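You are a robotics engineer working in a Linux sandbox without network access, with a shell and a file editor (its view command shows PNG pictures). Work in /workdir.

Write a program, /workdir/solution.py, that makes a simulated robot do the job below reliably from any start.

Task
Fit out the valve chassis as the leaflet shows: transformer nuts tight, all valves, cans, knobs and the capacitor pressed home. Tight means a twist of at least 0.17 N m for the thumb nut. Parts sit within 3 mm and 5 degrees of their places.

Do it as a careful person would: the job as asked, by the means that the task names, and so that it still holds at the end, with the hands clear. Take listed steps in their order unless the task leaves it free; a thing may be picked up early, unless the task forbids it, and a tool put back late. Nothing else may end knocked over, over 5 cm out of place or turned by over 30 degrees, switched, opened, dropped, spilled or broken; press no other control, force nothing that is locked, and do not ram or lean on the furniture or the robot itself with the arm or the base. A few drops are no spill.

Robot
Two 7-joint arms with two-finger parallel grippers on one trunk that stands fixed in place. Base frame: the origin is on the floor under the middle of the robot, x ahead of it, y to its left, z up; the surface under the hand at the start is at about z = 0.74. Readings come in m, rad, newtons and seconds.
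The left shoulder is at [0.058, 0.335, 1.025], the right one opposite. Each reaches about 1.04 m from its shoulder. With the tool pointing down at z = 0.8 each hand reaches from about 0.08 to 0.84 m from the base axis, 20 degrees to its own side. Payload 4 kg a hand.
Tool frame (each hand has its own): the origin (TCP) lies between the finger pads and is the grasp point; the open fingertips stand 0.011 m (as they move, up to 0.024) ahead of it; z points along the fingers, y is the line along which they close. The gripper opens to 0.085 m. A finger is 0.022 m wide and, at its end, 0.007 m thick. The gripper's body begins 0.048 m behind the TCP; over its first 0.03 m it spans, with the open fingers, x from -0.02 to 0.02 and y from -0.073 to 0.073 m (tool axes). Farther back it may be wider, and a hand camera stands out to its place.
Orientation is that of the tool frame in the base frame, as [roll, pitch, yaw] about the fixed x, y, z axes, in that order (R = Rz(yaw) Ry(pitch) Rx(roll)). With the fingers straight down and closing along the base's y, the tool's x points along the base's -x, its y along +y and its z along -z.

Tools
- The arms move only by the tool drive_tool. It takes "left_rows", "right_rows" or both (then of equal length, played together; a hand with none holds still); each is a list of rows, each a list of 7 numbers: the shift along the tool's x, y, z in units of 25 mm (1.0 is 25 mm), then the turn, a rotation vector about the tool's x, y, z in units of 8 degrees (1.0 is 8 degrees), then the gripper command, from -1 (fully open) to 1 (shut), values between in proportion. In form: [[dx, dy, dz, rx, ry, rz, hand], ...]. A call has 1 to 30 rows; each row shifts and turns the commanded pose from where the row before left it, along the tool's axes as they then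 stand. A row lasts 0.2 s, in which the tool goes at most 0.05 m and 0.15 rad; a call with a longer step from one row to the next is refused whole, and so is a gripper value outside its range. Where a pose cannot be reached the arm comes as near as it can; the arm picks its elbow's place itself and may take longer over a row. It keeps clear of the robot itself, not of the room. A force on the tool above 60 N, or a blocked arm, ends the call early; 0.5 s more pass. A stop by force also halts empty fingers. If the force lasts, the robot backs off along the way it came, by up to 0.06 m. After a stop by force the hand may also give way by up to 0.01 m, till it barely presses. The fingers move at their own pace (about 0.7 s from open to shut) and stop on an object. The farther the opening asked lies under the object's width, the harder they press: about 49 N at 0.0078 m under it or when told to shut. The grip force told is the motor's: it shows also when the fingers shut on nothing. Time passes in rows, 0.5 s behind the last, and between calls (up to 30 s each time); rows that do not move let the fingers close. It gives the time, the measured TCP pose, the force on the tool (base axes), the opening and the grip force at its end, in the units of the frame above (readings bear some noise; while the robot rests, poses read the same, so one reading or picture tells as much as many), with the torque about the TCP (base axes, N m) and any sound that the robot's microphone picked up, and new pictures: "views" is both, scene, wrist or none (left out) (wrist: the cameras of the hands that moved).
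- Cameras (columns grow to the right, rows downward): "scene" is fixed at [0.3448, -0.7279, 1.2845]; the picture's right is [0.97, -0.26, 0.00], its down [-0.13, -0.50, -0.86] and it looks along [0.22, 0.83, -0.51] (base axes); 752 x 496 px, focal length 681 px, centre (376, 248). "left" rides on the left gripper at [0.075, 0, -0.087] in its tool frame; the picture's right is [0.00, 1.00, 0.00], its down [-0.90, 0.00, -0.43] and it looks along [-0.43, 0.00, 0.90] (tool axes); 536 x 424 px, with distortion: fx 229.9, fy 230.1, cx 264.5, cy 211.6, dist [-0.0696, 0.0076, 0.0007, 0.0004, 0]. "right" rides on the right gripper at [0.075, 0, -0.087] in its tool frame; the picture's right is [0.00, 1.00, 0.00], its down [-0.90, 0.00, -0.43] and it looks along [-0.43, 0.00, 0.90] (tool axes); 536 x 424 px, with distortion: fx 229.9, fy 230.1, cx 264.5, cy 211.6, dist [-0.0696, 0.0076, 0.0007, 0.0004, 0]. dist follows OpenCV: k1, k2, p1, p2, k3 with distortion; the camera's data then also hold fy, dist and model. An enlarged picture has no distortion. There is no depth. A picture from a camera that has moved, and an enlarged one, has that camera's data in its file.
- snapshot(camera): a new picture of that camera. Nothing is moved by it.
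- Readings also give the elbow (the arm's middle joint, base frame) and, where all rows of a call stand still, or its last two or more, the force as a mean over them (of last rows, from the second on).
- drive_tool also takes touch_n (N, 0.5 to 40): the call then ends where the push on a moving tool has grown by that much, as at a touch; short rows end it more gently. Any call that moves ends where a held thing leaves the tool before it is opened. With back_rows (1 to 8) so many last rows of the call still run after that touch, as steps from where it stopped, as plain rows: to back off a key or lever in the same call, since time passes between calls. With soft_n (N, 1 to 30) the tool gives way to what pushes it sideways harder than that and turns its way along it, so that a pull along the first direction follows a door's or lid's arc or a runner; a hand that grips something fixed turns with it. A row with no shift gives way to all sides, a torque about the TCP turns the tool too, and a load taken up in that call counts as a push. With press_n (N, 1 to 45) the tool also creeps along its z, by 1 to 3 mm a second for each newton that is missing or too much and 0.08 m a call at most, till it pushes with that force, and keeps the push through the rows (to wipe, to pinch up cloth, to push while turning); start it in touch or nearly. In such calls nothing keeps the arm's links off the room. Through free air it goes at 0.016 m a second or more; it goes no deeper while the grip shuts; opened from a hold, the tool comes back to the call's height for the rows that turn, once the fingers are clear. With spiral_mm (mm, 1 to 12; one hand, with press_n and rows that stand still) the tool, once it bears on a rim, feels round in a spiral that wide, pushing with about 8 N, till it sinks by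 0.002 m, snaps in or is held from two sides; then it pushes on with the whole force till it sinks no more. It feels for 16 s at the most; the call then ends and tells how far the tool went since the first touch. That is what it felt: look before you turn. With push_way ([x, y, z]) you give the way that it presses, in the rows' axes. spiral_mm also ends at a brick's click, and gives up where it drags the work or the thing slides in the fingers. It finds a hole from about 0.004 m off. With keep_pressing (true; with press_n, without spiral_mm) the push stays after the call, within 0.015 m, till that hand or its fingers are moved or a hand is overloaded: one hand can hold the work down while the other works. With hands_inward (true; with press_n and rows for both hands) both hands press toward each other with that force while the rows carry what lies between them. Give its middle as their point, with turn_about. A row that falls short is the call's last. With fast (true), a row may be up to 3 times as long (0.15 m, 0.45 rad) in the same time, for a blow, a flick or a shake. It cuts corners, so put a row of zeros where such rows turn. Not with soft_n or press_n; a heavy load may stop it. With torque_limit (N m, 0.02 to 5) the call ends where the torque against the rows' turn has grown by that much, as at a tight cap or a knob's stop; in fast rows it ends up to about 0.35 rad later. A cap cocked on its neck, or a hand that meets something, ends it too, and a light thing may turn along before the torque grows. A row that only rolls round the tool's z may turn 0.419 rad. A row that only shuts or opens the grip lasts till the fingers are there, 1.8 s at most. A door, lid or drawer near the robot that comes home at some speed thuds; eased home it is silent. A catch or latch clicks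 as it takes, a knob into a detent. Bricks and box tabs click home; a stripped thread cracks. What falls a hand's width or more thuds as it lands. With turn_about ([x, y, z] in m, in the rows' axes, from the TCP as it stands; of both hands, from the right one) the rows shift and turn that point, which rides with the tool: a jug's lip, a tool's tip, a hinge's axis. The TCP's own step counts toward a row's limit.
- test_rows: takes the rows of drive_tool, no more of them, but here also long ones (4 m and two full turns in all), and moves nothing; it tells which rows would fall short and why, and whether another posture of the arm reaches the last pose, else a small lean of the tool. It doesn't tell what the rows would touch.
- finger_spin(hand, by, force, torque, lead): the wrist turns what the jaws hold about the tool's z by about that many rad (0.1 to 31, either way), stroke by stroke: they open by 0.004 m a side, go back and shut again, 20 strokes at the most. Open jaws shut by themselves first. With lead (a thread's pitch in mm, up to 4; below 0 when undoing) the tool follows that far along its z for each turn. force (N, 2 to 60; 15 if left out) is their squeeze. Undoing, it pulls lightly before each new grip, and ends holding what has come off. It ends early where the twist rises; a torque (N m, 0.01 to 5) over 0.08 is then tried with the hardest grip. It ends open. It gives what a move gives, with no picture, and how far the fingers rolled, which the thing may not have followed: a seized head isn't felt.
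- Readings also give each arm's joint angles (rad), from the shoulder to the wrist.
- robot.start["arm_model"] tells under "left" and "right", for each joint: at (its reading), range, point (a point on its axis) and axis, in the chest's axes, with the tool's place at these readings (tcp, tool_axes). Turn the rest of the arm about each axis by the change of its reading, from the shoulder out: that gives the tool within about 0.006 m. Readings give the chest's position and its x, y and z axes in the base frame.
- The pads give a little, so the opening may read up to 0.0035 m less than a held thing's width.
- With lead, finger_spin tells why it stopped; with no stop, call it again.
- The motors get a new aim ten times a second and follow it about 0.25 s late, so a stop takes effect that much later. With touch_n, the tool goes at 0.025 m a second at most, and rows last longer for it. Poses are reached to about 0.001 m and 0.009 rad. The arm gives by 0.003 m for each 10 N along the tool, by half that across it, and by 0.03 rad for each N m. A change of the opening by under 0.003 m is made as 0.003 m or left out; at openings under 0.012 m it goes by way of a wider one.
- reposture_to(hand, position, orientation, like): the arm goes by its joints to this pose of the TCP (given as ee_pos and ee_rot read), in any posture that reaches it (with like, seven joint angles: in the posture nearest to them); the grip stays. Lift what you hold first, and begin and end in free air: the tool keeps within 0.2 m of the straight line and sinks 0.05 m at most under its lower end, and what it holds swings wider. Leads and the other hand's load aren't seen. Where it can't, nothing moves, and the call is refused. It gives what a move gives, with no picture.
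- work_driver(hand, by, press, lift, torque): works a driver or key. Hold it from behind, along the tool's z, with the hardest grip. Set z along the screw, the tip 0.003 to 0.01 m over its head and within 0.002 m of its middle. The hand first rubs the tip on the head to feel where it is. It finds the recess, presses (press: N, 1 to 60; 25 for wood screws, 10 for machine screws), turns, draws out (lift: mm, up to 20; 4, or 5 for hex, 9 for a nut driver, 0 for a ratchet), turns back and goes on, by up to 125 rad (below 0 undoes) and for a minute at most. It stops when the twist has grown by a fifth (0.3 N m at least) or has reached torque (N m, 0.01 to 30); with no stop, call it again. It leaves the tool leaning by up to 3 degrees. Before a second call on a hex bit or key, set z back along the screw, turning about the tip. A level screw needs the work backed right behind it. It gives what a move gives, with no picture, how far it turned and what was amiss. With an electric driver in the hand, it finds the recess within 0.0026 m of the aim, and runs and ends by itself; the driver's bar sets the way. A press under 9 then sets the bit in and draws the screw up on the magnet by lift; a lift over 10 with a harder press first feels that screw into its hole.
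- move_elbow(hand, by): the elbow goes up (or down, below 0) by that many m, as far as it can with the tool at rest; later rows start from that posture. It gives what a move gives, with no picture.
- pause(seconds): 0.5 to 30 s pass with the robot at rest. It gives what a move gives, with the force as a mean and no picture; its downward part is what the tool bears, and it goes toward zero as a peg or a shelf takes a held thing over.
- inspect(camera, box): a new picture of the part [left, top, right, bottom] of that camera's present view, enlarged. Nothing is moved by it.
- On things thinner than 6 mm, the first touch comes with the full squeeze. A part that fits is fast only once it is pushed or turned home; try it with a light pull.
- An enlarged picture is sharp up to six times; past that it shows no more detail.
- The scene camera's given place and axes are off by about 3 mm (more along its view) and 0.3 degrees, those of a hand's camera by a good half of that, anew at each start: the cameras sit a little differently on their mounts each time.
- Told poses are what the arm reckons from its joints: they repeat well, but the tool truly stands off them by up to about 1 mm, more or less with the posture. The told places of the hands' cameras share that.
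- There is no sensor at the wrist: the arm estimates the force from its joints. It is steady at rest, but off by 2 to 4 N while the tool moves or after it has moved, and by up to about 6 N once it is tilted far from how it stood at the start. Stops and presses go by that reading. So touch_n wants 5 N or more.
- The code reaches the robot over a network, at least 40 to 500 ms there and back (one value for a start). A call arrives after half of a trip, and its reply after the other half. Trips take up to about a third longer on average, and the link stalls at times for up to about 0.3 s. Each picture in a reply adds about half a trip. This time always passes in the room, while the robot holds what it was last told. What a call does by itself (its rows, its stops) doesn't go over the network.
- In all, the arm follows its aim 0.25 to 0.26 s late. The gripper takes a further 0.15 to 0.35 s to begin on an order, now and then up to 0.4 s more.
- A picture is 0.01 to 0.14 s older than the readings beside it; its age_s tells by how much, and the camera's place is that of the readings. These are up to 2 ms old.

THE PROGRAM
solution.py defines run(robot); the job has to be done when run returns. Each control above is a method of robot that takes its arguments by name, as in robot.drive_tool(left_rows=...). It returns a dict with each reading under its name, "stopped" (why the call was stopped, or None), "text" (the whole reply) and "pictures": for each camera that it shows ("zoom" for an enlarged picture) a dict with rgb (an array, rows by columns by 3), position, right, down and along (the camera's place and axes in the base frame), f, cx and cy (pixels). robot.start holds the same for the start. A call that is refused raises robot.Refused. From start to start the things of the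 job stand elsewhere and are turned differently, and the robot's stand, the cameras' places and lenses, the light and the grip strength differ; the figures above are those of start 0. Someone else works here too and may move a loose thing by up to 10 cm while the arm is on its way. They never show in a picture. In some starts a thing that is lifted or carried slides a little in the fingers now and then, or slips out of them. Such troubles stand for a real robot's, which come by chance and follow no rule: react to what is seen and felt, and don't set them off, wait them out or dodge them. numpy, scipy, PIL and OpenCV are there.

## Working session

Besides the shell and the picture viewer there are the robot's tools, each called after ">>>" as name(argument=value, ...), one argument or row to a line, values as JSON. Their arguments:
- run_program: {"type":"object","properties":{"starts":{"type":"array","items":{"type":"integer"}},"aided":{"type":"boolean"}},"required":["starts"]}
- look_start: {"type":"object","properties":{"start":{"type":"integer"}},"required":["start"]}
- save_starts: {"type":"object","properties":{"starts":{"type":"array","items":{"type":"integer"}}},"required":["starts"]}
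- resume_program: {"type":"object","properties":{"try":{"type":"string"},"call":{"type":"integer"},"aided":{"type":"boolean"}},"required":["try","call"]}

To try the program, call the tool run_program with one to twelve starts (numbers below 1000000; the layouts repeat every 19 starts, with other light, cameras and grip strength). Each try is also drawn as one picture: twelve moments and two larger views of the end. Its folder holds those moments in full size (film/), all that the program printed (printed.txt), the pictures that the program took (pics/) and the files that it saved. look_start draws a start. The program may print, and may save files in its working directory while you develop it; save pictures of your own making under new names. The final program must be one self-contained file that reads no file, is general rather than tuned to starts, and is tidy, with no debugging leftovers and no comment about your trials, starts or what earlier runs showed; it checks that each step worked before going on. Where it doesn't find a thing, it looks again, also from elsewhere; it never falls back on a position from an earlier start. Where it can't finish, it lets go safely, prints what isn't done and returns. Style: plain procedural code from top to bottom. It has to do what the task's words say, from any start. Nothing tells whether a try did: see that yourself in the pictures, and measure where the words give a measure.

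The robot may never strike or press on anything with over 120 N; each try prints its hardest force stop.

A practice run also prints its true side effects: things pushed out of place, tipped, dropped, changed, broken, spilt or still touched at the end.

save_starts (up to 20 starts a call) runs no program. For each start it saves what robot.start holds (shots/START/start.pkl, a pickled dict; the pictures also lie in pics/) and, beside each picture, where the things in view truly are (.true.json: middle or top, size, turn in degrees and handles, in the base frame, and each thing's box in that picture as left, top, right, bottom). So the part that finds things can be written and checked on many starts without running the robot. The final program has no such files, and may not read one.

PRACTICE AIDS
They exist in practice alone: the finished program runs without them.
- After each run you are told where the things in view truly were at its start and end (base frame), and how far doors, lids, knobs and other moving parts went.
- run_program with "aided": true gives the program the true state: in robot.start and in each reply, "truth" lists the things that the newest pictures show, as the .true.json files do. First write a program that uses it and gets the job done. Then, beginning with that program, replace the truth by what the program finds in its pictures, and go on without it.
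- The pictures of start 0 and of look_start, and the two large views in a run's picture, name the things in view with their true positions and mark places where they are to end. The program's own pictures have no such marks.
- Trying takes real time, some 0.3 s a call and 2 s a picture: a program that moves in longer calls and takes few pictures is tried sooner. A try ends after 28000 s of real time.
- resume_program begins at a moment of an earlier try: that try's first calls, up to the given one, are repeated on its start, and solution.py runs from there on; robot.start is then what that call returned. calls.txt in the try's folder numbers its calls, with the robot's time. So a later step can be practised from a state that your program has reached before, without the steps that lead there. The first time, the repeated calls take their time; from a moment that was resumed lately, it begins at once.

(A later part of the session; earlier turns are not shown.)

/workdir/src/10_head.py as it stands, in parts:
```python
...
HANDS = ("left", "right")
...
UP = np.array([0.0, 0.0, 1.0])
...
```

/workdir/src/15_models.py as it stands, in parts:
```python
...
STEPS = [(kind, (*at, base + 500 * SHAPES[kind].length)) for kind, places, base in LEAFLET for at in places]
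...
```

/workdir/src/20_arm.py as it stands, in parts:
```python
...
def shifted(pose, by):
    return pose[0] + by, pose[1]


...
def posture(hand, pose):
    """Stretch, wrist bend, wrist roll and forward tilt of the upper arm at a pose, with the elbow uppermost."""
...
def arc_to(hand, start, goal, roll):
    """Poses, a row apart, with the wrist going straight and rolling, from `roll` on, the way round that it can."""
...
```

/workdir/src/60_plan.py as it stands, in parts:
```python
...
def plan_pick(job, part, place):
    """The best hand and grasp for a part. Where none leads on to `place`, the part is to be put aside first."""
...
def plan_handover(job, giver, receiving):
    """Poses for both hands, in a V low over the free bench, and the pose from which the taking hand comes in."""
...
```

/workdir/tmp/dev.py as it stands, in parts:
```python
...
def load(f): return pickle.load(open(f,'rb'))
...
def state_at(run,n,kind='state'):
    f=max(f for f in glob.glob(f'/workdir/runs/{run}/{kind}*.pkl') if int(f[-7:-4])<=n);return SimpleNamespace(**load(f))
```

>>> run_program(
  starts=[120,121,122,123,21,22,55,2],
)

```text
start 120: the program ran to its end; ended at 1780 s after 707 calls; force stops 0; side effects: none; picture: runs/025_start120/film.png
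truly, at the start (base frame, m): valve chassis middle [0.519, 0.024, 0.785], turned -3.0 degrees; mains transformer middle [0.846, 0.338, 0.758], turned 90.0 degrees; small valve middle [0.659, -0.169, 0.749], turned 101.0 degrees; small valve middle [0.477, -0.116, 0.749], turned -175.0 degrees; small valve middle [0.495, -0.217, 0.749], turned -42.0 degrees; tall valve middle [0.593, -0.461, 0.751], turned 32.0 degrees; tall valve middle [0.699, -0.427, 0.751], turned -139.0 degrees; tall valve middle [0.495, -0.27, 0.751], turned 145.0 degrees; large valve middle [0.769, -0.176, 0.755], turned 27.0 degrees; copper coil can middle [0.514, 0.315, 0.753], turned 88.0 degrees; copper coil can middle [0.485, 0.185, 0.753], turned 57.0 degrees; smoothing capacitor middle [0.371, 0.236, 0.755], turned -135.0 degrees; screening can middle [0.831, -0.334, 0.753], turned -48.0 degrees; screening can middle [0.717, -0.306, 0.753], turned 161.0 degrees; screening can middle [0.738, -0.08, 0.753], turned 157.0 degrees; control knob middle [0.769, 0.009, 0.749], turned -29.0 degrees
truly, at the end (base frame, m): valve chassis middle [0.518, 0.024, 0.785], turned -3.0 degrees; mains transformer middle [0.413, 0.055, 0.804], turned 177.0 degrees; small valve middle [0.659, -0.169, 0.749], turned 101.0 degrees; small valve middle [0.477, -0.116, 0.749], turned -175.0 degrees; small valve middle [0.495, -0.217, 0.749], turned -42.0 degrees; tall valve middle [0.593, -0.461, 0.751], turned 32.0 degrees; tall valve middle [0.699, -0.427, 0.751], turned -139.0 degrees; tall valve middle [0.495, -0.27, 0.751], turned 145.0 degrees; large valve middle [0.769, -0.176, 0.755], turned 27.0 degrees; copper coil can middle [0.094, 0.161, 0.074], turned -38.0 degrees; copper coil can middle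 [0.485, 0.185, 0.753], turned 57.0 degrees; smoothing capacitor middle [0.371, 0.236, 0.755], turned -135.0 degrees; screening can middle [0.831, -0.334, 0.753], turned -48.0 degrees; screening can middle [0.717, -0.306, 0.753], turned 161.0 degrees; screening can middle [0.738, -0.08, 0.753], turned 157.0 degrees; control knob middle [0.535, -0.034, 0.799], turned -76.0 degrees
Setback: the transformer slipped out of the fingers.
Setback: the nut slipped out of the fingers.
Setback: the nut slipped out of the fingers.
Setback: the nut had to be tipped over.
Setback: the nut had to be tipped over.
Setback: the jaws did not close on a nut.
Setback: the knob slipped out of the fingers.
Setback: the jaws did not close on a knob.
Setback: the knob is no longer where it was.
Setback: the fingers can't get at the knob.
Setback: the knob is no longer where it was.
Setback: there is no room for the fingers round the knob.
Setback: the knob is no longer where it was.
Setback: no loose knob is to be seen.
Setback: there is no room for the fingers round the knob.
Setback: the knob had to be drawn into the open.
Setback: the knob had to be drawn into the open.
Setback: the knob is no longer where it was.
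Setback: no loose knob is to be seen.
Setback: no loose knob is to be seen.
Not done: knob.

start 121: the program ran to its end; ended at 1550 s after 582 calls; force stops 0; side effects: vc store0 on the floor; picture: runs/025_start121/film.png
truly, at the start (base frame, m): valve chassis middle [0.514, 0.19, 0.785], turned -3.0 degrees; mains transformer middle [0.745, 0.612, 0.758], turned -2.0 degrees; small valve middle [0.555, 0.061, 0.749], turned 50.0 degrees; small valve middle [0.486, -0.133, 0.749], turned 118.0 degrees; small valve middle [0.699, -0.213, 0.749], turned -18.0 degrees; tall valve middle [0.739, -0.041, 0.751], turned 79.0 degrees; tall valve middle [0.551, -0.32, 0.751], turned -23.0 degrees; tall valve middle [0.501, -0.066, 0.751], turned 60.0 degrees; large valve middle [0.853, -0.223, 0.755], turned -138.0 degrees; copper coil can middle [0.483, 0.349, 0.753], turned -15.0 degrees; copper coil can middle [0.707, 0.238, 0.753], turned -106.0 degrees; smoothing capacitor middle [0.673, 0.524, 0.755], turned -35.0 degrees; screening can middle [0.616, 0.039, 0.753], turned 71.0 degrees; screening can middle [0.825, -0.126, 0.753], turned 41.0 degrees; screening can middle [0.618, -0.346, 0.753], turned -49.0 degrees; control knob middle [0.737, 0.35, 0.749], turned -79.0 degrees
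truly, at the end (base frame, m): 
Setback: the transformer slipped out of the fingers.
Setback: the transformer is no longer where it was.
Setback: the nut slipped out of the fingers.
Setback: the nut had to be tipped over.
Setback: the nut slipped out of the fingers.
Setback: the nut had to be tipped over.
Setback: the knob slipped out of the fingers.
Setback: the knob had to be tipped over.
Setback: the knob had to be tipped over.
Setback: the knob had to be tipped over.
Setback: the knob slipped out of the fingers.
Setback: the knob had to be tipped over.
Setback: the knob had to be tipped over.

start 122: the program ran to its end; ended at 1695 s after 658 calls; force stops 0; side effects: none; picture: runs/025_start122/film.png
truly, at the start (base frame, m): valve chassis middle [0.59, 0.0, 0.785], turned -90.0 degrees; mains transformer middle [0.708, 0.21, 0.758], turned -154.0 degrees; small valve middle [0.725, -0.153, 0.749], turned -34.0 degrees; small valve middle [0.751, -0.298, 0.749], turned -12.0 degrees; small valve middle [0.711, -0.328, 0.749], turned -38.0 degrees; tall valve middle [0.747, -0.429, 0.751], turned 155.0 degrees; tall valve middle [0.762, -0.04, 0.751], turned 8.0 degrees; tall valve middle [0.8, -0.269, 0.751], turned 161.0 degrees; large valve middle [0.373, -0.309, 0.755], turned -26.0 degrees; copper coil can middle [0.521, 0.204, 0.753], turned -29.0 degrees; copper coil can middle [0.517, 0.45, 0.753], turned 175.0 degrees; smoothing capacitor middle [0.716, 0.32, 0.755], turned -10.0 degrees; screening can middle [0.737, 0.051, 0.753], turned 93.0 degrees; screening can middle [0.747, -0.1, 0.753], turned -77.0 degrees; screening can middle [0.751, -0.353, 0.753], turned 10.0 degrees; control knob middle [0.716, 0.451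, 0.749], turned -177.0 degrees
truly, at the end (base frame, m): valve chassis middle [0.59, 0.0, 0.785], turned -90.0 degrees; mains transformer middle [0.615, 0.109, 0.804], turned -90.0 degrees; small valve middle [0.725, -0.153, 0.749], turned -34.0 degrees; small valve middle [0.751, -0.298, 0.749], turned -12.0 degrees; small valve middle [0.711, -0.328, 0.749], turned -38.0 degrees; tall valve middle [0.747, -0.429, 0.751], turned 155.0 degrees; tall valve middle [0.762, -0.04, 0.751], turned 8.0 degrees; tall valve middle [0.8, -0.269, 0.751], turned 161.0 degrees; large valve middle [0.373, -0.309, 0.755], turned -26.0 degrees; copper coil can middle [0.521, 0.204, 0.753], turned -29.0 degrees; copper coil can middle [0.517, 0.45, 0.753], turned 175.0 degrees; smoothing capacitor middle [0.716, 0.32, 0.755], turned -10.0 degrees; screening can middle [0.737, 0.051, 0.753], turned 93.0 degrees; screening can middle [0.747, -0.1, 0.753], turned -77.0 degrees; screening can middle [0.751, -0.353, 0.753], turned 10.0 degrees; control knob middle [0.425, -0.151, 0.753], turned 176.0 degrees
Setback: the transformer slipped out of the fingers.
Setback: the nut slipped out of the fingers.
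Setback: the nut slipped out of the fingers.
Setback: the nut had to be tipped over.
Setback: the nut slipped out of the fingers.
Setback: the knob slipped out of the fingers.
Setback: the knob slipped out of the fingers.
Setback: something is in the way of the fingers.
Setback: the knob is no longer where it was.
Setback: the knob is no longer where it was.
Setback: there is no room for the fingers round the knob.
Setback: the knob is no longer where it was.
Setback: the knob is no longer where it was.
Setback: the knob is no longer where it was.
Setback: the knob is no longer where it was.
Setback: no loose knob is to be seen.
Setback: no loose knob is to be seen.
Setback: the knob had to be tipped over.
Not done: knob.

start 123: the program ran to its end; ended at 840 s after 363 calls; force stops 0; side effects: none; picture: runs/025_start123/film.png
truly, at the start (base frame, m): valve chassis middle [0.558, 0.105, 0.785], turned -99.0 degrees; mains transformer middle [0.759, 0.478, 0.758], turned -23.0 degrees; small valve middle [0.719, -0.045, 0.749], turned 99.0 degrees; small valve middle [0.77, -0.335, 0.749], turned 61.0 degrees; small valve middle [0.499, -0.239, 0.749], turned -87.0 degrees; tall valve middle [0.838, -0.3, 0.751], turned 7.0 degrees; tall valve middle [0.733, 0.067, 0.751], turned -18.0 degrees; tall valve middle [0.753, -0.142, 0.751], turned -79.0 degrees; large valve middle [0.494, -0.295, 0.755], turned 88.0 degrees; copper coil can middle [0.728, 0.231, 0.753], turned 75.0 degrees; copper coil can middle [0.491, 0.442, 0.753], turned 16.0 degrees; smoothing capacitor middle [0.668, 0.369, 0.755], turned -65.0 degrees; screening can middle [0.689, -0.105, 0.753], turned 64.0 degrees; screening can middle [0.786, -0.198, 0.753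], turned 167.0 degrees; screening can middle [0.785, -0.275, 0.753], turned -10.0 degrees; control knob middle [0.585, 0.558, 0.749], turned 104.0 degrees
truly, at the end (base frame, m): valve chassis middle [0.558, 0.105, 0.785], turned -99.0 degrees; mains transformer middle [0.78, 0.327, 0.766], turned -143.0 degrees; small valve middle [0.719, -0.045, 0.749], turned 99.0 degrees; small valve middle [0.77, -0.335, 0.749], turned 61.0 degrees; small valve middle [0.499, -0.239, 0.749], turned -87.0 degrees; tall valve middle [0.838, -0.3, 0.751], turned 7.0 degrees; tall valve middle [0.733, 0.067, 0.751], turned -18.0 degrees; tall valve middle [0.753, -0.142, 0.751], turned -79.0 degrees; large valve middle [0.494, -0.295, 0.755], turned 88.0 degrees; copper coil can middle [0.728, 0.231, 0.753], turned 75.0 degrees; copper coil can middle [0.488, 0.447, 0.753], turned 107.0 degrees; smoothing capacitor middle [0.699, 0.254, 0.756], turned -41.0 degrees; screening can middle [0.689, -0.105, 0.753], turned 64.0 degrees; screening can middle [0.786, -0.198, 0.753], turned 167.0 degrees; screening can middle [0.785, -0.275, 0.753], turned -10.0 degrees; control knob middle [0.585, 0.558, 0.749], turned 104.0 degrees
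Setback: the transformer slipped out of the fingers.
Setback: the jaws did not close on a transformer.
Setback: the transformer is no longer where it was.
Setback: no loose transformer is to be seen.
Setback: no loose transformer is to be seen.
Setback: no loose transformer is to be seen.
Setback: no loose transformer is to be seen.
Setback: no loose transformer is to be seen.
Setback: no loose transformer is to be seen.
Setback: no loose transformer is to be seen.
Setback: no loose transformer is to be seen.
Setback: no loose transformer is to be seen.
Not done: transformer.
Not done: nut.
Not done: nut.
Not done: knob.
Not done: knob.

start 21: the program ran to its end; ended at 1187 s after 405 calls; force stops 0; side effects: none; picture: runs/025_start21/film.png
truly, at the start (base frame, m): valve chassis middle [0.59, 0.1, 0.785], turned -90.0 degrees; mains transformer middle [0.681, 0.383, 0.758], turned -94.0 degrees; small valve middle [0.414, -0.037, 0.749], turned 122.0 degrees; small valve middle [0.717, 0.057, 0.749], turned 85.0 degrees; small valve middle [0.721, -0.113, 0.749], turned 119.0 degrees; tall valve middle [0.719, -0.041, 0.751], turned 75.0 degrees; tall valve middle [0.64, -0.393, 0.751], turned -79.0 degrees; tall valve middle [0.746, -0.206, 0.751], turned 93.0 degrees; large valve middle [0.404, 0.023, 0.755], turned 138.0 degrees; copper coil can middle [0.656, 0.458, 0.753], turned -173.0 degrees; copper coil can middle [0.458, 0.171, 0.753], turned 87.0 degrees; smoothing capacitor middle [0.734, 0.177, 0.755], turned 32.0 degrees; screening can middle [0.4, -0.341, 0.753], turned -150.0 degrees; screening can middle [0.825, -0.268, 0.753], turned 0.0 degrees; screening can middle [0.81, -0.137, 0.753], turned -41.0 degrees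; control knob middle [0.547, 0.592, 0.749], turned -58.0 degrees
truly, at the end (base frame, m): valve chassis middle [0.59, 0.1, 0.785], turned -90.0 degrees; mains transformer middle [0.617, 0.208, 0.804], turned -90.0 degrees; small valve middle [0.587, 0.14, 0.813], turned -82.0 degrees; small valve middle [0.588, 0.06, 0.813], turned -97.0 degrees; tall valve middle [0.642, -0.02, 0.824], turned -100.0 degrees; tall valve middle [0.641, 0.08, 0.824], turned -113.0 degrees; tall valve middle [0.641, 0.031, 0.824], turned -113.0 degrees; large valve middle [0.64, 0.139, 0.832], turned -83.0 degrees; copper coil can middle [0.588, 0.02, 0.816], turned 151.0 degrees; copper coil can middle [0.588, 0.1, 0.816], turned -162.0 degrees; smoothing capacitor middle [0.536, 0.208, 0.82], turned 134.0 degrees; screening can middle [0.588, 0.06, 0.816], turned -131.0 degrees; screening can middle [0.588, 0.14, 0.816], turned -104.0 degrees; screening can middle [0.588, -0.02, 0.816], turned -109.0 degrees; control knob middle [0.533, 0.08, 0.799], turned -98.0 degrees; control knob middle [0.533, 0.0, 0.799], turned -52.0 degrees

start 22: the program ran to its end; ended at 1366 s after 452 calls; force stops 0; side effects: none; picture: runs/025_start22/film.png
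truly, at the start (base frame, m): valve chassis middle [0.647, -0.003, 0.785], turned -106.0 degrees; mains transformer middle [0.694, 0.471, 0.758], turned 85.0 degrees; small valve middle [0.789, -0.361, 0.749], turned 99.0 degrees; small valve middle [0.482, 0.009, 0.749], turned -173.0 degrees; small valve middle [0.72, -0.434, 0.749], turned 142.0 degrees; tall valve middle [0.506, -0.183, 0.751], turned -16.0 degrees; tall valve middle [0.75, -0.474, 0.751], turned -149.0 degrees; tall valve middle [0.75, -0.326, 0.751], turned -118.0 degrees; large valve middle [0.814, -0.461, 0.755], turned -124.0 degrees; copper coil can middle [0.715, 0.395, 0.753], turned 64.0 degrees; copper coil can middle [0.392, 0.246, 0.753], turned 61.0 degrees; smoothing capacitor middle [0.609, 0.183, 0.756], turned -66.0 degrees; screening can middle [0.447, -0.332, 0.753], turned -64.0 degrees; screening can middle [0.75, -0.225, 0.753], turned 78.0 degrees; screening can middle [0.527, -0.504, 0.753], turned -41.0 degrees; control knob middle [0.478, 0.264, 0.749], turned 0.0 degrees
truly, at the end (base frame, m): valve chassis middle [0.647, -0.003, 0.785], turned -105.0 degrees; mains transformer middle [0.7, 0.095, 0.804], turned 75.0 degrees; small valve middle [0.634, -0.041, 0.813], turned 142.0 degrees; small valve middle [0.655, 0.037, 0.813], turned -143.0 degrees; tall valve middle [0.691, -0.036, 0.824], turned 155.0 degrees; tall valve middle [0.677, -0.084, 0.824], turned -144.0 degrees; tall valve middle [0.664, -0.132, 0.824], turned 15.0 degrees; large valve middle [0.706, 0.019, 0.832], turned 142.0 degrees; copper coil can middle [0.645, -0.002, 0.816], turned 149.0 degrees; copper coil can middle [0.623, -0.079, 0.816], turned 146.0 degrees; smoothing capacitor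 middle [0.623, 0.116, 0.82], turned 9.0 degrees; screening can middle [0.634, -0.041, 0.816], turned -120.0 degrees; screening can middle [0.613, -0.118, 0.816], turned -135.0 degrees; screening can middle [0.655, 0.036, 0.816], turned -121.0 degrees; control knob middle [0.586, -0.007, 0.799], turned -49.0 degrees; control knob middle [0.565, -0.084, 0.799], turned -142.0 degrees
Setback: something is in the way of the fingers.

start 55: the program ran to its end; ended at 1089 s after 376 calls; force stops 0; side effects: vc large0 is still touched; picture: runs/025_start55/film.png
truly, at the start (base frame, m): valve chassis middle [0.533, 0.15, 0.785], turned 179.0 degrees; mains transformer middle [0.856, 0.422, 0.758], turned -12.0 degrees; small valve middle [0.541, -0.247, 0.749], turned -14.0 degrees; small valve middle [0.749, -0.049, 0.749], turned 168.0 degrees; small valve middle [0.73, 0.023, 0.749], turned -48.0 degrees; tall valve middle [0.641, -0.023, 0.751], turned -22.0 degrees; tall valve middle [0.682, 0.041, 0.751], turned 124.0 degrees; tall valve middle [0.746, -0.159, 0.751], turned -88.0 degrees; large valve middle [0.477, -0.381, 0.755], turned -76.0 degrees; copper coil can middle [0.638, 0.296, 0.753], turned 44.0 degrees; copper coil can middle [0.732, 0.3, 0.753], turned 131.0 degrees; smoothing capacitor middle [0.614, 0.566, 0.755], turned 4.0 degrees; screening can middle [0.513, -0.008, 0.753], turned -26.0 degrees; screening can middle [0.419, -0.054, 0.753], turned 43.0 degrees; screening can middle [0.894, -0.235, 0.753], turned 158.0 degrees; control knob middle [0.427, 0.364, 0.749], turned 162.0 degrees
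truly, at the end (base frame, m): valve chassis middle [0.533, 0.15, 0.785], turned 179.0 degrees; mains transformer middle [0.64, 0.121, 0.804], turned -2.0 degrees; small valve middle [0.541, -0.247, 0.749], turned -14.0 degrees; small valve middle [0.73, 0.023, 0.749], turned -48.0 degrees; tall valve middle [0.641, -0.023, 0.751], turned -22.0 degrees; tall valve middle [0.682, 0.041, 0.751], turned 124.0 degrees; tall valve middle [0.746, -0.159, 0.751], turned -88.0 degrees; large valve middle [0.543, -0.435, 0.835], turned -37.0 degrees; copper coil can middle [0.638, 0.296, 0.753], turned 44.0 degrees; copper coil can middle [0.732, 0.3, 0.753], turned 131.0 degrees; smoothing capacitor middle [0.641, 0.201, 0.822], turned 135.0 degrees; screening can middle [0.513, -0.008, 0.753], turned -26.0 degrees; screening can middle [0.419, -0.054, 0.753], turned 43.0 degrees; screening can middle [0.894, -0.235, 0.753], turned 158.0 degrees; control knob middle [0.427, 0.364, 0.749], turned 162.0 degrees; control knob middle [0.455, 0.293, 0.749], turned 10.0 degrees
Setback: the chassis is not where it was.
Setback: the capacitor does not snap in.
Setback: the capacitor does not come up.
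Setback: an arm did not get where it should.
Setback: an arm did not get where it should.
Setback: an arm did not get where it should.
Setback: an arm did not get where it should.
Setback: an arm did not get where it should.
Setback: an arm did not get where it should.
Setback: an arm did not get where it should.
Setback: an arm did not get where it should.
Setback: an arm did not get where it should.
Setback: an arm did not get where it should.
Setback: an arm did not get where it should.
Setback: an arm did not get where it should.
Not done: large valve.
Not done: tall valve.
Not done: tall valve.
Not done: tall valve.
Not done: small valve.
Not done: small valve.
Not done: small valve.
Not done: screening can.
Not done: screening can.
Not done: screening can.
Not done: coil can.
Not done: coil can.
Not done: knob.
Not done: knob.
The hands are not clear: an arm did not get where it should.

start 2: the program ran to its end; ended at 1298 s after 466 calls; force stops 0; side effects: none; picture: runs/025_start2/film.png
truly, at the start (base frame, m): valve chassis middle [0.59, 0.1, 0.785], turned -90.0 degrees; mains transformer middle [0.681, 0.383, 0.758], turned -94.0 degrees; small valve middle [0.414, -0.037, 0.749], turned 122.0 degrees; small valve middle [0.717, 0.057, 0.749], turned 85.0 degrees; small valve middle [0.721, -0.113, 0.749], turned 119.0 degrees; tall valve middle [0.719, -0.041, 0.751], turned 75.0 degrees; tall valve middle [0.64, -0.393, 0.751], turned -79.0 degrees; tall valve middle [0.746, -0.206, 0.751], turned 93.0 degrees; large valve middle [0.404, 0.023, 0.755], turned 138.0 degrees; copper coil can middle [0.656, 0.458, 0.753], turned -173.0 degrees; copper coil can middle [0.458, 0.171, 0.753], turned 87.0 degrees; smoothing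 capacitor middle [0.734, 0.177, 0.755], turned 32.0 degrees; screening can middle [0.4, -0.341, 0.753], turned -150.0 degrees; screening can middle [0.825, -0.268, 0.753], turned 0.0 degrees; screening can middle [0.81, -0.137, 0.753], turned -41.0 degrees; control knob middle [0.547, 0.592, 0.749], turned -58.0 degrees
truly, at the end (base frame, m): valve chassis middle [0.59, 0.1, 0.785], turned -90.0 degrees; mains transformer middle [0.616, 0.208, 0.804], turned -90.0 degrees; small valve middle [0.588, 0.14, 0.813], turned -81.0 degrees; small valve middle [0.588, -0.02, 0.813], turned 131.0 degrees; small valve middle [0.588, 0.06, 0.813], turned -98.0 degrees; tall valve middle [0.642, -0.019, 0.824], turned -100.0 degrees; tall valve middle [0.641, 0.08, 0.824], turned -112.0 degrees; tall valve middle [0.641, 0.031, 0.824], turned -112.0 degrees; large valve middle [0.642, 0.138, 0.832], turned -82.0 degrees; copper coil can middle [0.588, 0.02, 0.816], turned 152.0 degrees; copper coil can middle [0.588, 0.1, 0.816], turned -162.0 degrees; smoothing capacitor middle [0.536, 0.208, 0.82], turned 127.0 degrees; screening can middle [0.588, 0.06, 0.816], turned -132.0 degrees; screening can middle [0.588, 0.14, 0.816], turned -105.0 degrees; screening can middle [0.588, -0.02, 0.816], turned -109.0 degrees; control knob middle [0.533, 0.08, 0.799], turned -78.0 degrees
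Setback: the jaws did not close on a nut.
Setback: the nut slipped out of the fingers.
```

```bash
cd /workdir; cat tmp/lg.sh; grep -n "=== STEP\|TROUBLE" runs/025_start55/log.txt | head -12; awk '/=== STEP 4/{f=1} f' runs/025_start55/log.txt | head -32 | cut -c1-330
```

```text
# lg.sh RUN PATTERN [width]: compact log lines
sed -E "s/\{.stopped in row[^}]*\}//; s/\{.stops so far[^}]*\}//; s/STOP ommanded pose now lies.*tool got/TOUCH/; s/hand out of reach, approached as far as the arm can/SHORT/; s/the (left|right) tool went since the first touch/went/; s/'//g; s/ drive / /; s/  +/ /g; s/\[ /[/g; s/ \]/]/g; s/([^0-9])0\.([0-9])/\1.\2/g; s/press_home>|approach>|pick>//; s/ mount.*wall/ wall/" runs/$1/log.txt | grep -E "$2" | cut -c1-${3:-170}
55:=== STEP 0 transformer call 35 real 253
81:=== STEP 1 nut call 56 real 418
105:=== STEP 2 nut call 75 real 1080
139:!!! TROUBLE the chassis is not where it was
188:=== STEP 2 nut call 136 real 1354
211:=== STEP 3 capacitor call 154 real 2063
245:!!! TROUBLE the capacitor does not snap in
290:=== STEP 3 capacitor call 209 real 2406
302:!!! TROUBLE the capacitor does not come up
347:=== STEP 3 capacitor call 245 real 2639
360:=== STEP 4 large valve call 254 real 2760
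376:!!! TROUBLE an arm did not get where it should
=== STEP 4 large valve call 254 real 2760
255 866.5 pick>travel drive 8  L [0.4397 0.4591 0.9805] F[1.4, 0.0, 0.1] w0.0392 g0.2 R [ 0.4649 -0.3819  0.8301] F[-1.4, 1.8, -2.3] w0.0448 g0.0  {'stops so far': 2}
  before large valve [ 0.477  -0.3792  0.7555] ax[0.98 0.21 0.  ] fit 0.76
256 pick>look_closely>look PIC right
  after  large valve [ 0.4788 -0.3797  0.7555] ax[0.98 0.2  0.  ] fit 0.76
257 868.1 pick drive 1  R [ 0.4673 -0.3819  0.7999] F[-1.2, 2.3, -0.9] w0.0444 g0.0  {'stops so far': 2}
258 870.3 pick>feel_toward drive 7 {'touch_n': 10} R [ 0.467  -0.3822  0.7652] F[-0.9, 2.1, -0.2] w0.0448 g0.1  {'stops so far': 2}
259 872.3 pick>close_on>set_grip drive 1  R [ 0.4667 -0.3824  0.7651] F[-0.9, 2.5, 0.0] w0.03 g59.5  {'stops so far': 2}
  picked right cost 2.3 way 0.0 aside False hold large valve [ 0.012  -0.      0.0097] ax[ 1.  0. -0.] fit -1.00 recv large valve [-0.      0.      0.0267] ax[ 0.  0. -1.] fit -1.00
260 874.2 lift drive 6 {'touch_n': 9} R [ 0.4674 -0.382   0.7909] F[-1.2, 2.2, -1.9] w0.03 g59.7  {'stops so far': 2}
261 878.3 hand_over>travel drive 17  L [0.5109 0.1653 0.9205] F[0.6, 0.3, 0.9] w0.0592 g0.0 R [ 0.5283 -0.3448  0.7966] F[-2.0, 2.3, -1.6] w0.03 g59.6  {'right hand out of reach, approached as far as the arm can': 'row 7 (row 7: joint 7 at its end (1 is at the shoulder); short by 0.011 m and 0.105 rad)', 'stops so far': 2}
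262 881.3 hand_over>travel>untangle drive 7  R [ 0.4404 -0.46    0.9988] F[-1.2, 1.1, -1.5] w0.03 g59.6  {'stops so far': 2}
263 884.4 hand_over>travel drive 13  R [ 0.5245 -0.3778  0.8869] F[-0.3, 2.4, -1.4] w0.03 g59.6  {'right hand out of reach, approached as far as the arm can': 'row 7 (row 7: joint 6, 7 at its end (1 is at the shoulder); short by 0.011 m and 0.07 rad)', 'stops so far': 2}
264 887.3 hand_over>travel drive 10  L [ 0.6088 -0.2347  0.8854] F[2.2, 0.8, -0.4] w0.0592 g0.0  {'stops so far': 2}
265 889.4 hand_over>travel>untangle drive 7  R [ 0.4399 -0.4602  1.0002] F[-0.9, 2.2, -1.6] w0.03 g59.6  {'stops so far': 2}
266 892.4 hand_over>travel drive 13  R [ 0.5245 -0.3771  0.8874] F[-1.8, 1.5, -0.7] w0.03 g60.1  {'right hand out of reach, approached as far as the arm can': 'row 7 (row 7: joint 6, 7 at its end (1 is at the shoulder); short by 0.011 m and 0.07 rad)', 'stops so far': 2}
!!! TROUBLE an arm did not get where it should
267 895.0 free_hands>put_aside>travel>untangle drive 7  R [ 0.4394 -0.4607  1.    ] F[-0.4, 2.7, -0.6] w0.03 g59.6  {'stops so far': 2}
268 898.4 free_hands>put_aside>travel drive 17  L [0.5397 0.0435 0.9039] F[2.4, 1.1, -0.7] w0.0592 g0.0 R [ 0.5393 -0.4356  0.8464] F[-2.4, 2.4, -1.0] w0.03 g59.4  {'right hand out of reach, approached as far as the arm can': 'row 7 (row 7: joint 6, 7 at its end (1 is at the shoulder); short by 0.031 m and 0.122 rad)', 'stops so
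269 900.5 free_hands>put_aside>travel>untangle drive 6  R [ 0.4402 -0.4596  1.001 ] F[-0.4, 1.9, -1.6] w0.03 g59.2  {'stops so far': 2}
270 904.3 free_hands>put_aside>travel drive 10  L [0.4699 0.3312 0.9511] F[0.9, -0.7, -0.7] w0.0592 g0.0 R [ 0.5381 -0.4378  0.8469] F[-0.8, 1.1, -2.5] w0.03 g60.0  {'right hand out of reach, approached as far as the arm can': 'row 7 (row 7: joint 6, 7 at its end (1 is at the shoulder); short by 0.029 m and 0.122 rad)', 'stops s
271 907.0 free_hands>put_aside>travel>untangle drive 6  R [ 0.4403 -0.4599  0.9992] F[-1.2, 1.2, -1.5] w0.03 g59.6  {'stops so far': 2}
272 910.9 free_hands>put_aside>travel drive 8  L [0.4398 0.4602 0.9801] F[1.1, 0.5, 0.5] w0.0592 g0.0 R [ 0.5396 -0.435   0.846 ] F[-1.1, 1.0, -1.2] w0.03 g59.7  {'right hand out of reach, approached as far as the arm can': 'row 7 (row 7: joint 6, 7 at its end (1 is at the shoulder); short by 0.031 m and 0.122 rad)', 'stops so f
!!! TROUBLE an arm did not get where it should
273 913.4 free_hands>put_aside>travel>untangle drive 6  R [ 0.441  -0.4603  1.0012] F[-0.3, 1.1, -1.8] w0.03 g59.6  {'stops so far': 2}
274 916.6 free_hands>put_aside>travel drive 8  R [ 0.5386 -0.4374  0.8469] F[-1.0, 2.3, -1.3] w0.03 g59.6  {'right hand out of reach, approached as far as the arm can': 'row 7 (row 7: joint 6, 7 at its end (1 is at the shoulder); short by 0.03 m and 0.122 rad)', 'stops so far': 2}
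275 918.6 free_hands>put_aside>travel>untangle drive 6  R [ 0.4394 -0.4596  1.0004] F[-0.8, 1.6, -1.8] w0.03 g60.0  {'stops so far': 2}
276 922.4 free_hands>put_aside>travel drive 8  R [ 0.5378 -0.4374  0.8478] F[0.1, 2.1, -1.5] w0.03 g59.9  {'right hand out of reach, approached as far as the arm can': 'row 7 (row 7: joint 6, 7 at its end (1 is at the shoulder); short by 0.029 m and 0.122 rad)', 'stops so far': 2}
277 925.1 free_hands>put_aside>travel>untangle drive 6  R [ 0.4408 -0.4598  0.9989] F[-0.4, 1.8, -1.7] w0.03 g59.7  {'stops so far': 2}
278 928.8 free_hands>put_aside>travel drive 8  R [ 0.5382 -0.4364  0.8451] F[-2.3, 1.8, -1.9] w0.03 g59.7  {'right hand out of reach, approached as far as the arm can': 'row 7 (row 7: joint 7 at its end (1 is at the shoulder); short by 0.031 m and 0.14 rad)', 'stops so far': 2}
!!! TROUBLE an arm did not get where it should
279 931.2 free_hands>put_aside>travel>untangle drive 6  R [ 0.4402 -0.461   1.0002] F[-0.9, 1.7, -0.9] w0.03 g59.0  {'stops so far': 2}
```

```bash
cd /workdir && ls runs/025_start55 | grep -v "^pic[0-9]" | head -30; sed -n 259,264p runs/025_start55/calls.txt | cut -c1-300; ls runs/025_start55/pics | tail -3; cat runs/025_start55/pics/$(ls runs/025_start55/pics | grep json | tail -1) | head -c 600; grep -c untangle runs/02[0-5]*/log.txt | grep -v ":0"; grep -h "at its end" runs/02[0-5]*/log.txt | grep -o "joint [0-9, ]* at its end" | sort | uniq -c; grep -c "at its end" runs/02[0-5]*/log.txt | grep -v ":0"
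```

```text
calls.txt
film
film.png
log.txt
pics
printed.txt
solution.py
state035.pkl
state056.pkl
state075.pkl
state136.pkl
state154.pkl
state209.pkl
state245.pkl
state254.pkl
survey035.pkl
survey136.pkl
survey209.pkl
survey245.pkl
259 872.3 s drive_tool
260 874.2 s drive_tool
261 878.3 s drive_tool
262 881.3 s drive_tool
263 884.4 s drive_tool
264 887.3 s drive_tool
277_zoom.png
286_zoom.json
286_zoom.png
{"position": [0.5386, -0.366, 0.9184], "right": [0.2056, -0.9786, -0.0042], "down": [-0.8848, -0.1876, 0.4266], "along": [-0.4183, -0.084, -0.9045], "f": 438.2, "cx": 260.9, "cy": 244.8, "age_s": 0.103}runs/020_start63/log.txt:2
runs/021_start57/log.txt:2
runs/021_start58/log.txt:2
runs/021_start64/log.txt:2
runs/023_start102/log.txt:2
runs/023_start105/log.txt:3
runs/023_start116/log.txt:2
runs/024_start104/log.txt:3
runs/024_start107/log.txt:4
runs/024_start121/log.txt:2
runs/025_start121/log.txt:2
runs/025_start2/log.txt:3
runs/025_start21/log.txt:3
runs/025_start55/log.txt:38
     36 joint 6, 7 at its end
      6 joint 7 at its end
runs/024_start107/log.txt:3
runs/025_start55/log.txt:39
```

```bash
cd /workdir && sed -n 1,200p tmp/mock.py | cut -c1-220 | head -70; python3 - <<'EOF'
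import pickle,glob
f=glob.glob('/workdir/shots/*/start.pkl')[0];d=pickle.load(open(f,'rb'));m=d['arm_model']['right']
print(m if len(str(m))<1800 else str(m)[:1800])
EOF
```

```text
import sys,copy,traceback
exec(open('/workdir/tmp/dev.py').read())
from scipy.spatial import cKDTree
class Mock:
    class Refused(Exception): pass
    def __init__(s,i):
        s.w=load(f'/workdir/data/world{i}.pkl');s.items=s.w.loose;s.t=0;s.cpu=time.process_time();s.cput=0;s.calls=0;s.warn=[];s.done=[]
        TI=load('/workdir/tmp/truthitems.pkl')[i]
        extra=[p for p in s.items if p.kind=='nut']+[max((p for p in s.items if p.kind=='knob'),key=lambda p:min(np.linalg.norm(p.centre-q.centre) for q in TI if q.kind=='knob'))]
        s.items=[thing(q.kind,q.centre,q.axes) for q in TI[1:]]+extra
        for p in s.items:
            if is_lying(p): p.axes=tool_axes(UP,p.axes[:,2]*[1,1,0]);p.centre[2]=TABLE+SHAPES[p.kind].radius
            else: p.axes=tool_axes(p.axes[:,0],UP*np.sign(p.axes[2,2]))
        R=tool_axes(heading(np.pi),-UP)
        R=Rotation.from_euler('xyz',[-3.141,0,-3.14]).as_matrix()
        s.pose={'left':(np.array([.469,.274,1.043]),R),'right':(np.array([.43,-.16,1.075]),R)}
        s.width=dict.fromkeys(HANDS,.085);s.held=dict.fromkeys(HANDS);s.start=s.reply()
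    def reply(s,stopped=None,**k):
        r=dict(time_s=s.t,stopped=stopped,text='',**k)
        for h in HANDS:
            r[h+'_ee_pos']=s.pose[h][0].tolist();r[h+'_ee_rot']=Rotation.from_matrix(s.pose[h][1]).as_euler('xyz').tolist();r[h+'_width']=s.width[h]
            r[h+'_joint angles']=[0]*6+[SIDE[h]*posture(h,s.pose[h])[2]];r[h+'_elbow']=[0,0,1.4];r[h+'_force']=[0,0,0];r[h+'_grip_force']=55
        s.cpu=time.process_time();return r
    def enter(s):
        d=time.process_time()-s.cpu;s.cput+=d;s.t+=d+.3;s.calls+=1
    def say(s,m):
        fn=[f.name for f in traceback.extract_stack() if 'src/' in f.filename and f.name not in('run','drive','glide','send','fit_part')]
        s.warn.append(f"[{len(s.done)}] {'>'.join(fn)}: {m}")
    def solids(s,skip=()):
        return [(np.array([0.6,s.w.wall+.5,1.]),np.eye(3),np.array([1,.5,1.]))]+[x for it in [s.w.chassis]+s.w.furniture+s.items if not any(it is k for k in skip) for x in solids_of(it)]
    def drive_tool(s,left_rows=None,right_rows=None,views=None,touch_n=None,press_n=None,**k):
        s.enter();rows={h:r for h,r in zip(HANDS,(left_rows,right_rows)) if r};n=len(next(iter(rows.values())));assert n<=30
        stopped=None;heard='';worst={}
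        def note(k,v,lim):
            if v<lim: worst[k]=min(worst.get(k,9),round(v,4))
        for i in range(n):
            s.t+=.2
            for h,R in rows.items():
                r=np.array(R[i]);d=r[:3]*.025;a=r[3:6]*np.radians(8)
                if np.linalg.norm(d)>.05 or np.linalg.norm(a)>.15: raise s.Refused(f'long step {np.linalg.norm(d)} {np.linalg.norm(a)}')
                p,Q=s.pose[h];old=posture(h,s.pose[h]);s.pose[h]=(p+Q@d,Q@turn(a));st,be,ro,ti=posture(h,s.pose[h])
                note(h+' stretch',.735-st,0);note(h+' near',st-.25,0);note(h+' roll',3.0-abs(ro),0);note(h+' bend',2.05-be,0);note(h+' rolljump',1-abs(ro-old[2]),0)
                w=(1-r[6])/2*.085;it=s.held[h]
                if it and w>it[2]-.001:
                    s.held[h]=None
                    if s.held[OTHER[h]] is None and getattr(it[0],'home',0): s.done.append(it[0])
                if not s.held[h]:
                    if w<s.width[h]-.003 and w<.005:
                        tip=s.pose[h][0]+s.pose[h][1][:,2]*.018
                        c=min(s.items,key=lambda q:clearance(tip[None],solids_of(q)))
                        if clearance(tip[None],solids_of(c))<.006:
                            y=s.pose[h][1][:,1]@c.axes;M=SHAPES[c.kind]
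                            w=(.052 if abs(y[0])>.7 else .072) if c.kind=='transformer' else M.length if abs(y[2])>.7 else 2*M.radius
                            s.held[h]=(c,thing(c.kind,(c.centre-s.pose[h][0])@s.pose[h][1],s.pose[h][1].T@c.axes),w);w-=.001
                    s.width[h]=w
                it=s.held[h]
                if it:
                    c=carried(it[1],s.pose[h]);M=SHAPES[c.kind]
                    if (touch_n or press_n) and (press_n or (Q@d)[2]<0):
                        loc=(c.centre-s.w.chassis.centre)@s.w.chassis.axes*1000
                        pl=[p for k_,p in STEPS if k_==c.kind and np.hypot(*(loc[:2]-p[:2]))<3]
                        if pl and c.axes[2,2]>.99:
                            z=TABLE+pl[0][2]/1000+(0 if press_n else {'transformer':0,'nut':.006}.get(c.kind,.005))
                            if c.centre[2]<z or press_n: s.pose[h]=shifted(s.pose[h],UP*(z-c.centre[2]));stopped='touch';heard='snap'*bool(press_n);it[0].home=1
                        low=c.centre[2]-(M.radius if is_lying(c) else M.length/2)
                        if low<TABLE-.0005: s.pose[h]=shifted(s.pose[h],UP*(TABLE-low));stopped='touch'
                    c=carried(it[1],s.pose[h]);it[0].centre,it[0].axes=c.centre,c.axes
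            pts={}
            for h in HANDS:
                near=[x[0] for x in s.held.values() if x];pts[h]=hand_points(s.pose[h],s.width[h])
{'at': [-0.83846, 0.66602, -1.55998, 1.61687, 0.66706, 1.52786, 2.38796], 'range': [[-3.05433, 3.05433], [-2.19911, 2.19911], [-3.05433, 3.05433], [0.03491, 2.53073], [-3.05433, 3.05433], [-2.04204, 2.04204], [-3.05433, 3.05433]], 'point': [[0.06, -0.33, -0.1284], [0.056, -0.3336, 0.0], [0.1382, -0.4345, 0.1654], [0.2218, -0.5274, 0.3348], [0.3705, -0.3813, 0.3298], [0.4477, -0.3089, 0.3253], [0.4476, -0.3088, 0.1578]], 'axis': [[0.0, 0.0, 1.0], [0.7436, 0.6686, 0.0], [-0.4131, 0.4594, -0.7863], [-0.5176, 0.592, 0.6178], [-0.7295, -0.6826, 0.0429], [-0.6833, 0.7302, -0.0005], [-0.0004, 0.0004, 1.0]], 'slides': [False, False, False, False, False, False, False], 'tcp': [0.4477, -0.3089, 0.0158], 'tool_axes': [[-1.0, 0.0013, -0.0004], [0.0013, 1.0, -0.0004], [0.0004, -0.0004, -1.0]]}
```

```bash
cd /workdir && grep -c reposture runs/025_start55/calls.txt; sed -n 265,272p runs/025_start55/calls.txt; grep -h repos runs/0*/log.txt | cut -c1-260 | head; bash tmp/lg.sh 024_start107 "untangle|at its end|TROUBLE" 230; cat > tmp/t55.py <<'EOF'
exec(open('/workdir/tmp/dev.py').read())
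job=state_at('025_start55',254)
for h in HANDS: print(h,job.aim[h][0],np.round(posture(h,job.aim[h]),2))
import json
for n in (247,256):
  try:
    p=load(f'/workdir/runs/025_start55/pic{n:03d}.pkl');print(p['hand'],p['position'],p['right'],p['down'],p['along'])
  except Exception as e: print(e)
part=[p for p in job.loose if p.kind=='large valve'][0]
job.now={h+'_width':.03 for h in HANDS}
plan=plan_pick(job,part,STEPS[4][1]);print(plan.hand,plan.way.pose,np.round(posture(plan.hand,plan.way.pose),2))
job.loose=[p for p in job.loose if p is not part];job.hold[plan.hand]=plan.hold;job.aim[plan.hand]=shifted(plan.way.pose,.025*UP)
g,t,w=plan_handover(job,plan.hand,plan.receiving);print(g,np.round(posture(plan.hand,g),2))
for p in arc_to('right',job.aim['right'],g,posture('right',job.aim['right'])[2]): print(np.round(p[0],3),np.round(posture('right',p),2))
EOF
python3 tmp/t55.py
```

```text
0
265 889.4 s drive_tool
266 892.4 s drive_tool
267 895.0 s drive_tool
268 898.4 s drive_tool
269 900.5 s drive_tool
270 904.3 s drive_tool
271 907.0 s drive_tool
272 910.9 s drive_tool
2 12.2 survey>sweep>travel>untangle repos 0 {'position': [0.4396, 0.4598, 1.0006], 'orientation': [3.138, 0.002, 0.003], 'like': [0.0, 0.5, 0.0, 1.5, 0.0, 1.2, 0.0]} L [0.4397 0.4597 1.0008] F[-1.1, 0.6, 1.5] w0.0605 g0.3  
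158 676.5 pick>travel>untangle repos 0 {'position': [0.4404, -0.4596, 1.0006], 'orientation': [-3.14, 0.002, -0.002], 'like': [0.0, 0.5, 0.0, 1.5, 0.0, 1.2, 0.0]} R [ 0.4404 -0.4598  1.0008] F[-0.4, -1.2, 0.5] w0.0361 g0.1  
128 244.4 pick>travel>untangle repos 0 {'position': [0.4396, -0.4594, 0.9993], 'orientation': [3.14, -0.002, -0.003], 'like': [0.0, 0.5, 0.0, 1.5, 0.0, 1.2, 0.0]} R [ 0.4396 -0.4591  0.9989] F[-1.0, 1.3, -0.1] w0.0795 g0.1  
210 427.8 approach>travel>untangle repos 0 {'position': [0.4414, -0.4601, 0.9995], 'orientation': [3.136, -0.002, 0.003], 'like': [0.0, 0.5, 0.0, 1.5, 0.0, 1.2, 0.0]} R [ 0.442  -0.4601  0.9994] F[0.0, -0.3, -0.9] w0.0413 g0.0  
236 517.8 approach>travel>untangle repos 0 {'position': [0.4401, -0.4601, 1.0004], 'orientation': [-3.138, 0.0, 0.0], 'like': [0.0, 0.5, 0.0, 1.5, 0.0, 1.2, 0.0]} R [ 0.4404 -0.4602  0.9999] F[-1.7, 1.2, -0.3] w0.0507 g0.1  
271 913.0 approach>travel>untangle repos 0 {'position': [0.4401, -0.4611, 0.9997], 'orientation': [3.14, -0.005, 0.003], 'like': [0.0, 0.5, 0.0, 1.5, 0.0, 1.2, 0.0]} R [ 0.4404 -0.4607  0.9996] F[-1.3, -1.5, 0.1] w0.0388 g0.0  
2 12.1 survey>sweep>travel>untangle repos 0 {'position': [0.44, 0.4604, 0.9998], 'orientation': [3.138, 0.0, 0.001], 'like': [0.0, 0.5, 0.0, 1.5, 0.0, 1.2, 0.0]} L [0.4402 0.4608 1.0002] F[0.0, 0.3, -0.2] w0.0604 g0.1  
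336 1032.8 approach>travel>untangle repos 0 {'position': [0.4393, -0.4603, 1.0], 'orientation': [-3.142, 0.0, -0.002], 'like': [0.0, 0.5, 0.0, 1.5, 0.0, 1.2, 0.0]} R [ 0.4392 -0.4606  1.    ] F[-0.2, -0.7, 0.8] w0.0459 g0.1  
595 1912.9 pick>look_at_end>travel>untangle repos 0 {'position': [0.4394, -0.4596, 1.0], 'orientation': [3.14, 0.0, -0.003], 'like': [0.0, 0.5, 0.0, 1.5, 0.0, 1.2, 0.0]} R [ 0.4391 -0.4596  1.0001] F[-1.8, 0.9, 0.3] w0.0333 g0.1  
115 594.6 survey>sweep>travel>untangle repos 0 {'position': [0.4387, -0.4607, 1.0008], 'orientation': [-3.136, 0.002, 0.0], 'like': [0.0, 0.5, 0.0, 1.5, 0.0, 1.2, 0.0]} R [ 0.4388 -0.4603  1.0005] F[-0.1, 0.2, -0.8] w0.0605 g0.1  
108 576.4 travel 8 R [.7164 -.0075 .9017] F[.1, .8, .6] w.0451 g.1 {right SHORT: row 5 (row 5: joint 7 at its end (1 is at the shoulder); short by .008 m and .017 rad)}
109 577.4 travel 2 R [.72 -.0195 .8842] F[.3, .0, -.8] w.0451 g.0 {right SHORT: row 1 (row 1: joint 7 at its end (1 is at the shoulder); short by .02 m and .035 rad)}
110 578.3 travel 2 R [.7226 -.0259 .875] F[.7, -.9, .0] w.0451 g.1 {right SHORT: row 1 (row 1: joint 7 at its end (1 is at the shoulder); short by .018 m and .035 rad)}
!!! TROUBLE an arm did not get where it should
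114 584.1 survey>sweep>travel>untangle 8 R [.4387 -.4607 1.0008] F[-.2, 1.5, .7] w.0605 g.0 
115 594.6 survey>sweep>travel>untangle repos 0 {position: [.4387, -.4607, 1.0008], orientation: [-3.136, .002, .0], like: [.0, .5, .0, 1.5, .0, 1.2, .0]} R [.4388 -.4603 1.0005] F[-.1, .2, -.8] w.0605 g.1 
322 1000.8 look_at_end>travel>untangle 1 R [.4402 -.4597 .9993] F[.6, .7, -.4] w.0399 g.1 
323 1006.2 look_at_end>travel>untangle repos 0 {position: [.4402, -.4597, .9993], orientation: [-3.14, .0, -.002], like: [.0, .5, .0, 1.5, .0, 1.2, .0]} R [.4399 -.4595 .9988] F[.4, 1.1, -.8] w.0399 g.0 
left [0.6413 0.1982 0.9152] [0.63 1.25 0.3  0.79]
right [ 0.44   -0.4601  0.9799] [ 0.48  1.11 -0.32  0.29]
left [0.7049 0.1609 1.007 ] [-0.5029 -0.8643 -0.0009] [-0.7808  0.4538  0.4294] [-0.3707  0.2167 -0.9031]
right [ 0.5386 -0.366   0.9184] [ 0.2056 -0.9786 -0.0042] [-0.8848 -0.1876  0.4266] [-0.4183 -0.084  -0.9045]
right (array([ 0.4653, -0.3817,  0.7652]), array([[ 0.9781,  0.2079,  0.    ],
       [ 0.2079, -0.9781,  0.    ],
       [ 0.    ,  0.    , -1.    ]])) [ 0.41  0.48 -0.32  0.68]
(array([ 0.61  , -0.3153,  0.8183]), array([[-0.    ,  1.    ,  0.    ],
       [ 0.7071,  0.    ,  0.7071],
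       [ 0.7071,  0.    , -0.7071]])) [ 0.59  1.26 -2.33  1.01]
[ 0.477 -0.374  0.786] [ 0.43  0.58 -0.56  0.65]
[ 0.489 -0.367  0.782] [ 0.44  0.61 -0.79  0.68]
[ 0.501 -0.359  0.78 ] [ 0.46  0.66 -1.    0.71]
[ 0.514 -0.352  0.78 ] [ 0.47  0.71 -1.19  0.74]
[ 0.526 -0.346  0.781] [ 0.48  0.77 -1.37  0.77]
[ 0.538 -0.34   0.782] [ 0.5   0.83 -1.53  0.8 ]
[ 0.55  -0.334  0.786] [ 0.51  0.9  -1.69  0.84]
[ 0.562 -0.329  0.79 ] [ 0.53  0.97 -1.83  0.87]
[ 0.574 -0.324  0.795] [ 0.54  1.04 -1.97  0.9 ]
[ 0.586 -0.32   0.802] [ 0.56  1.11 -2.09  0.94]
[ 0.598 -0.317  0.81 ] [ 0.57  1.19 -2.21  0.97]
[ 0.61  -0.315  0.818] [ 0.59  1.26 -2.33  1.01]
```

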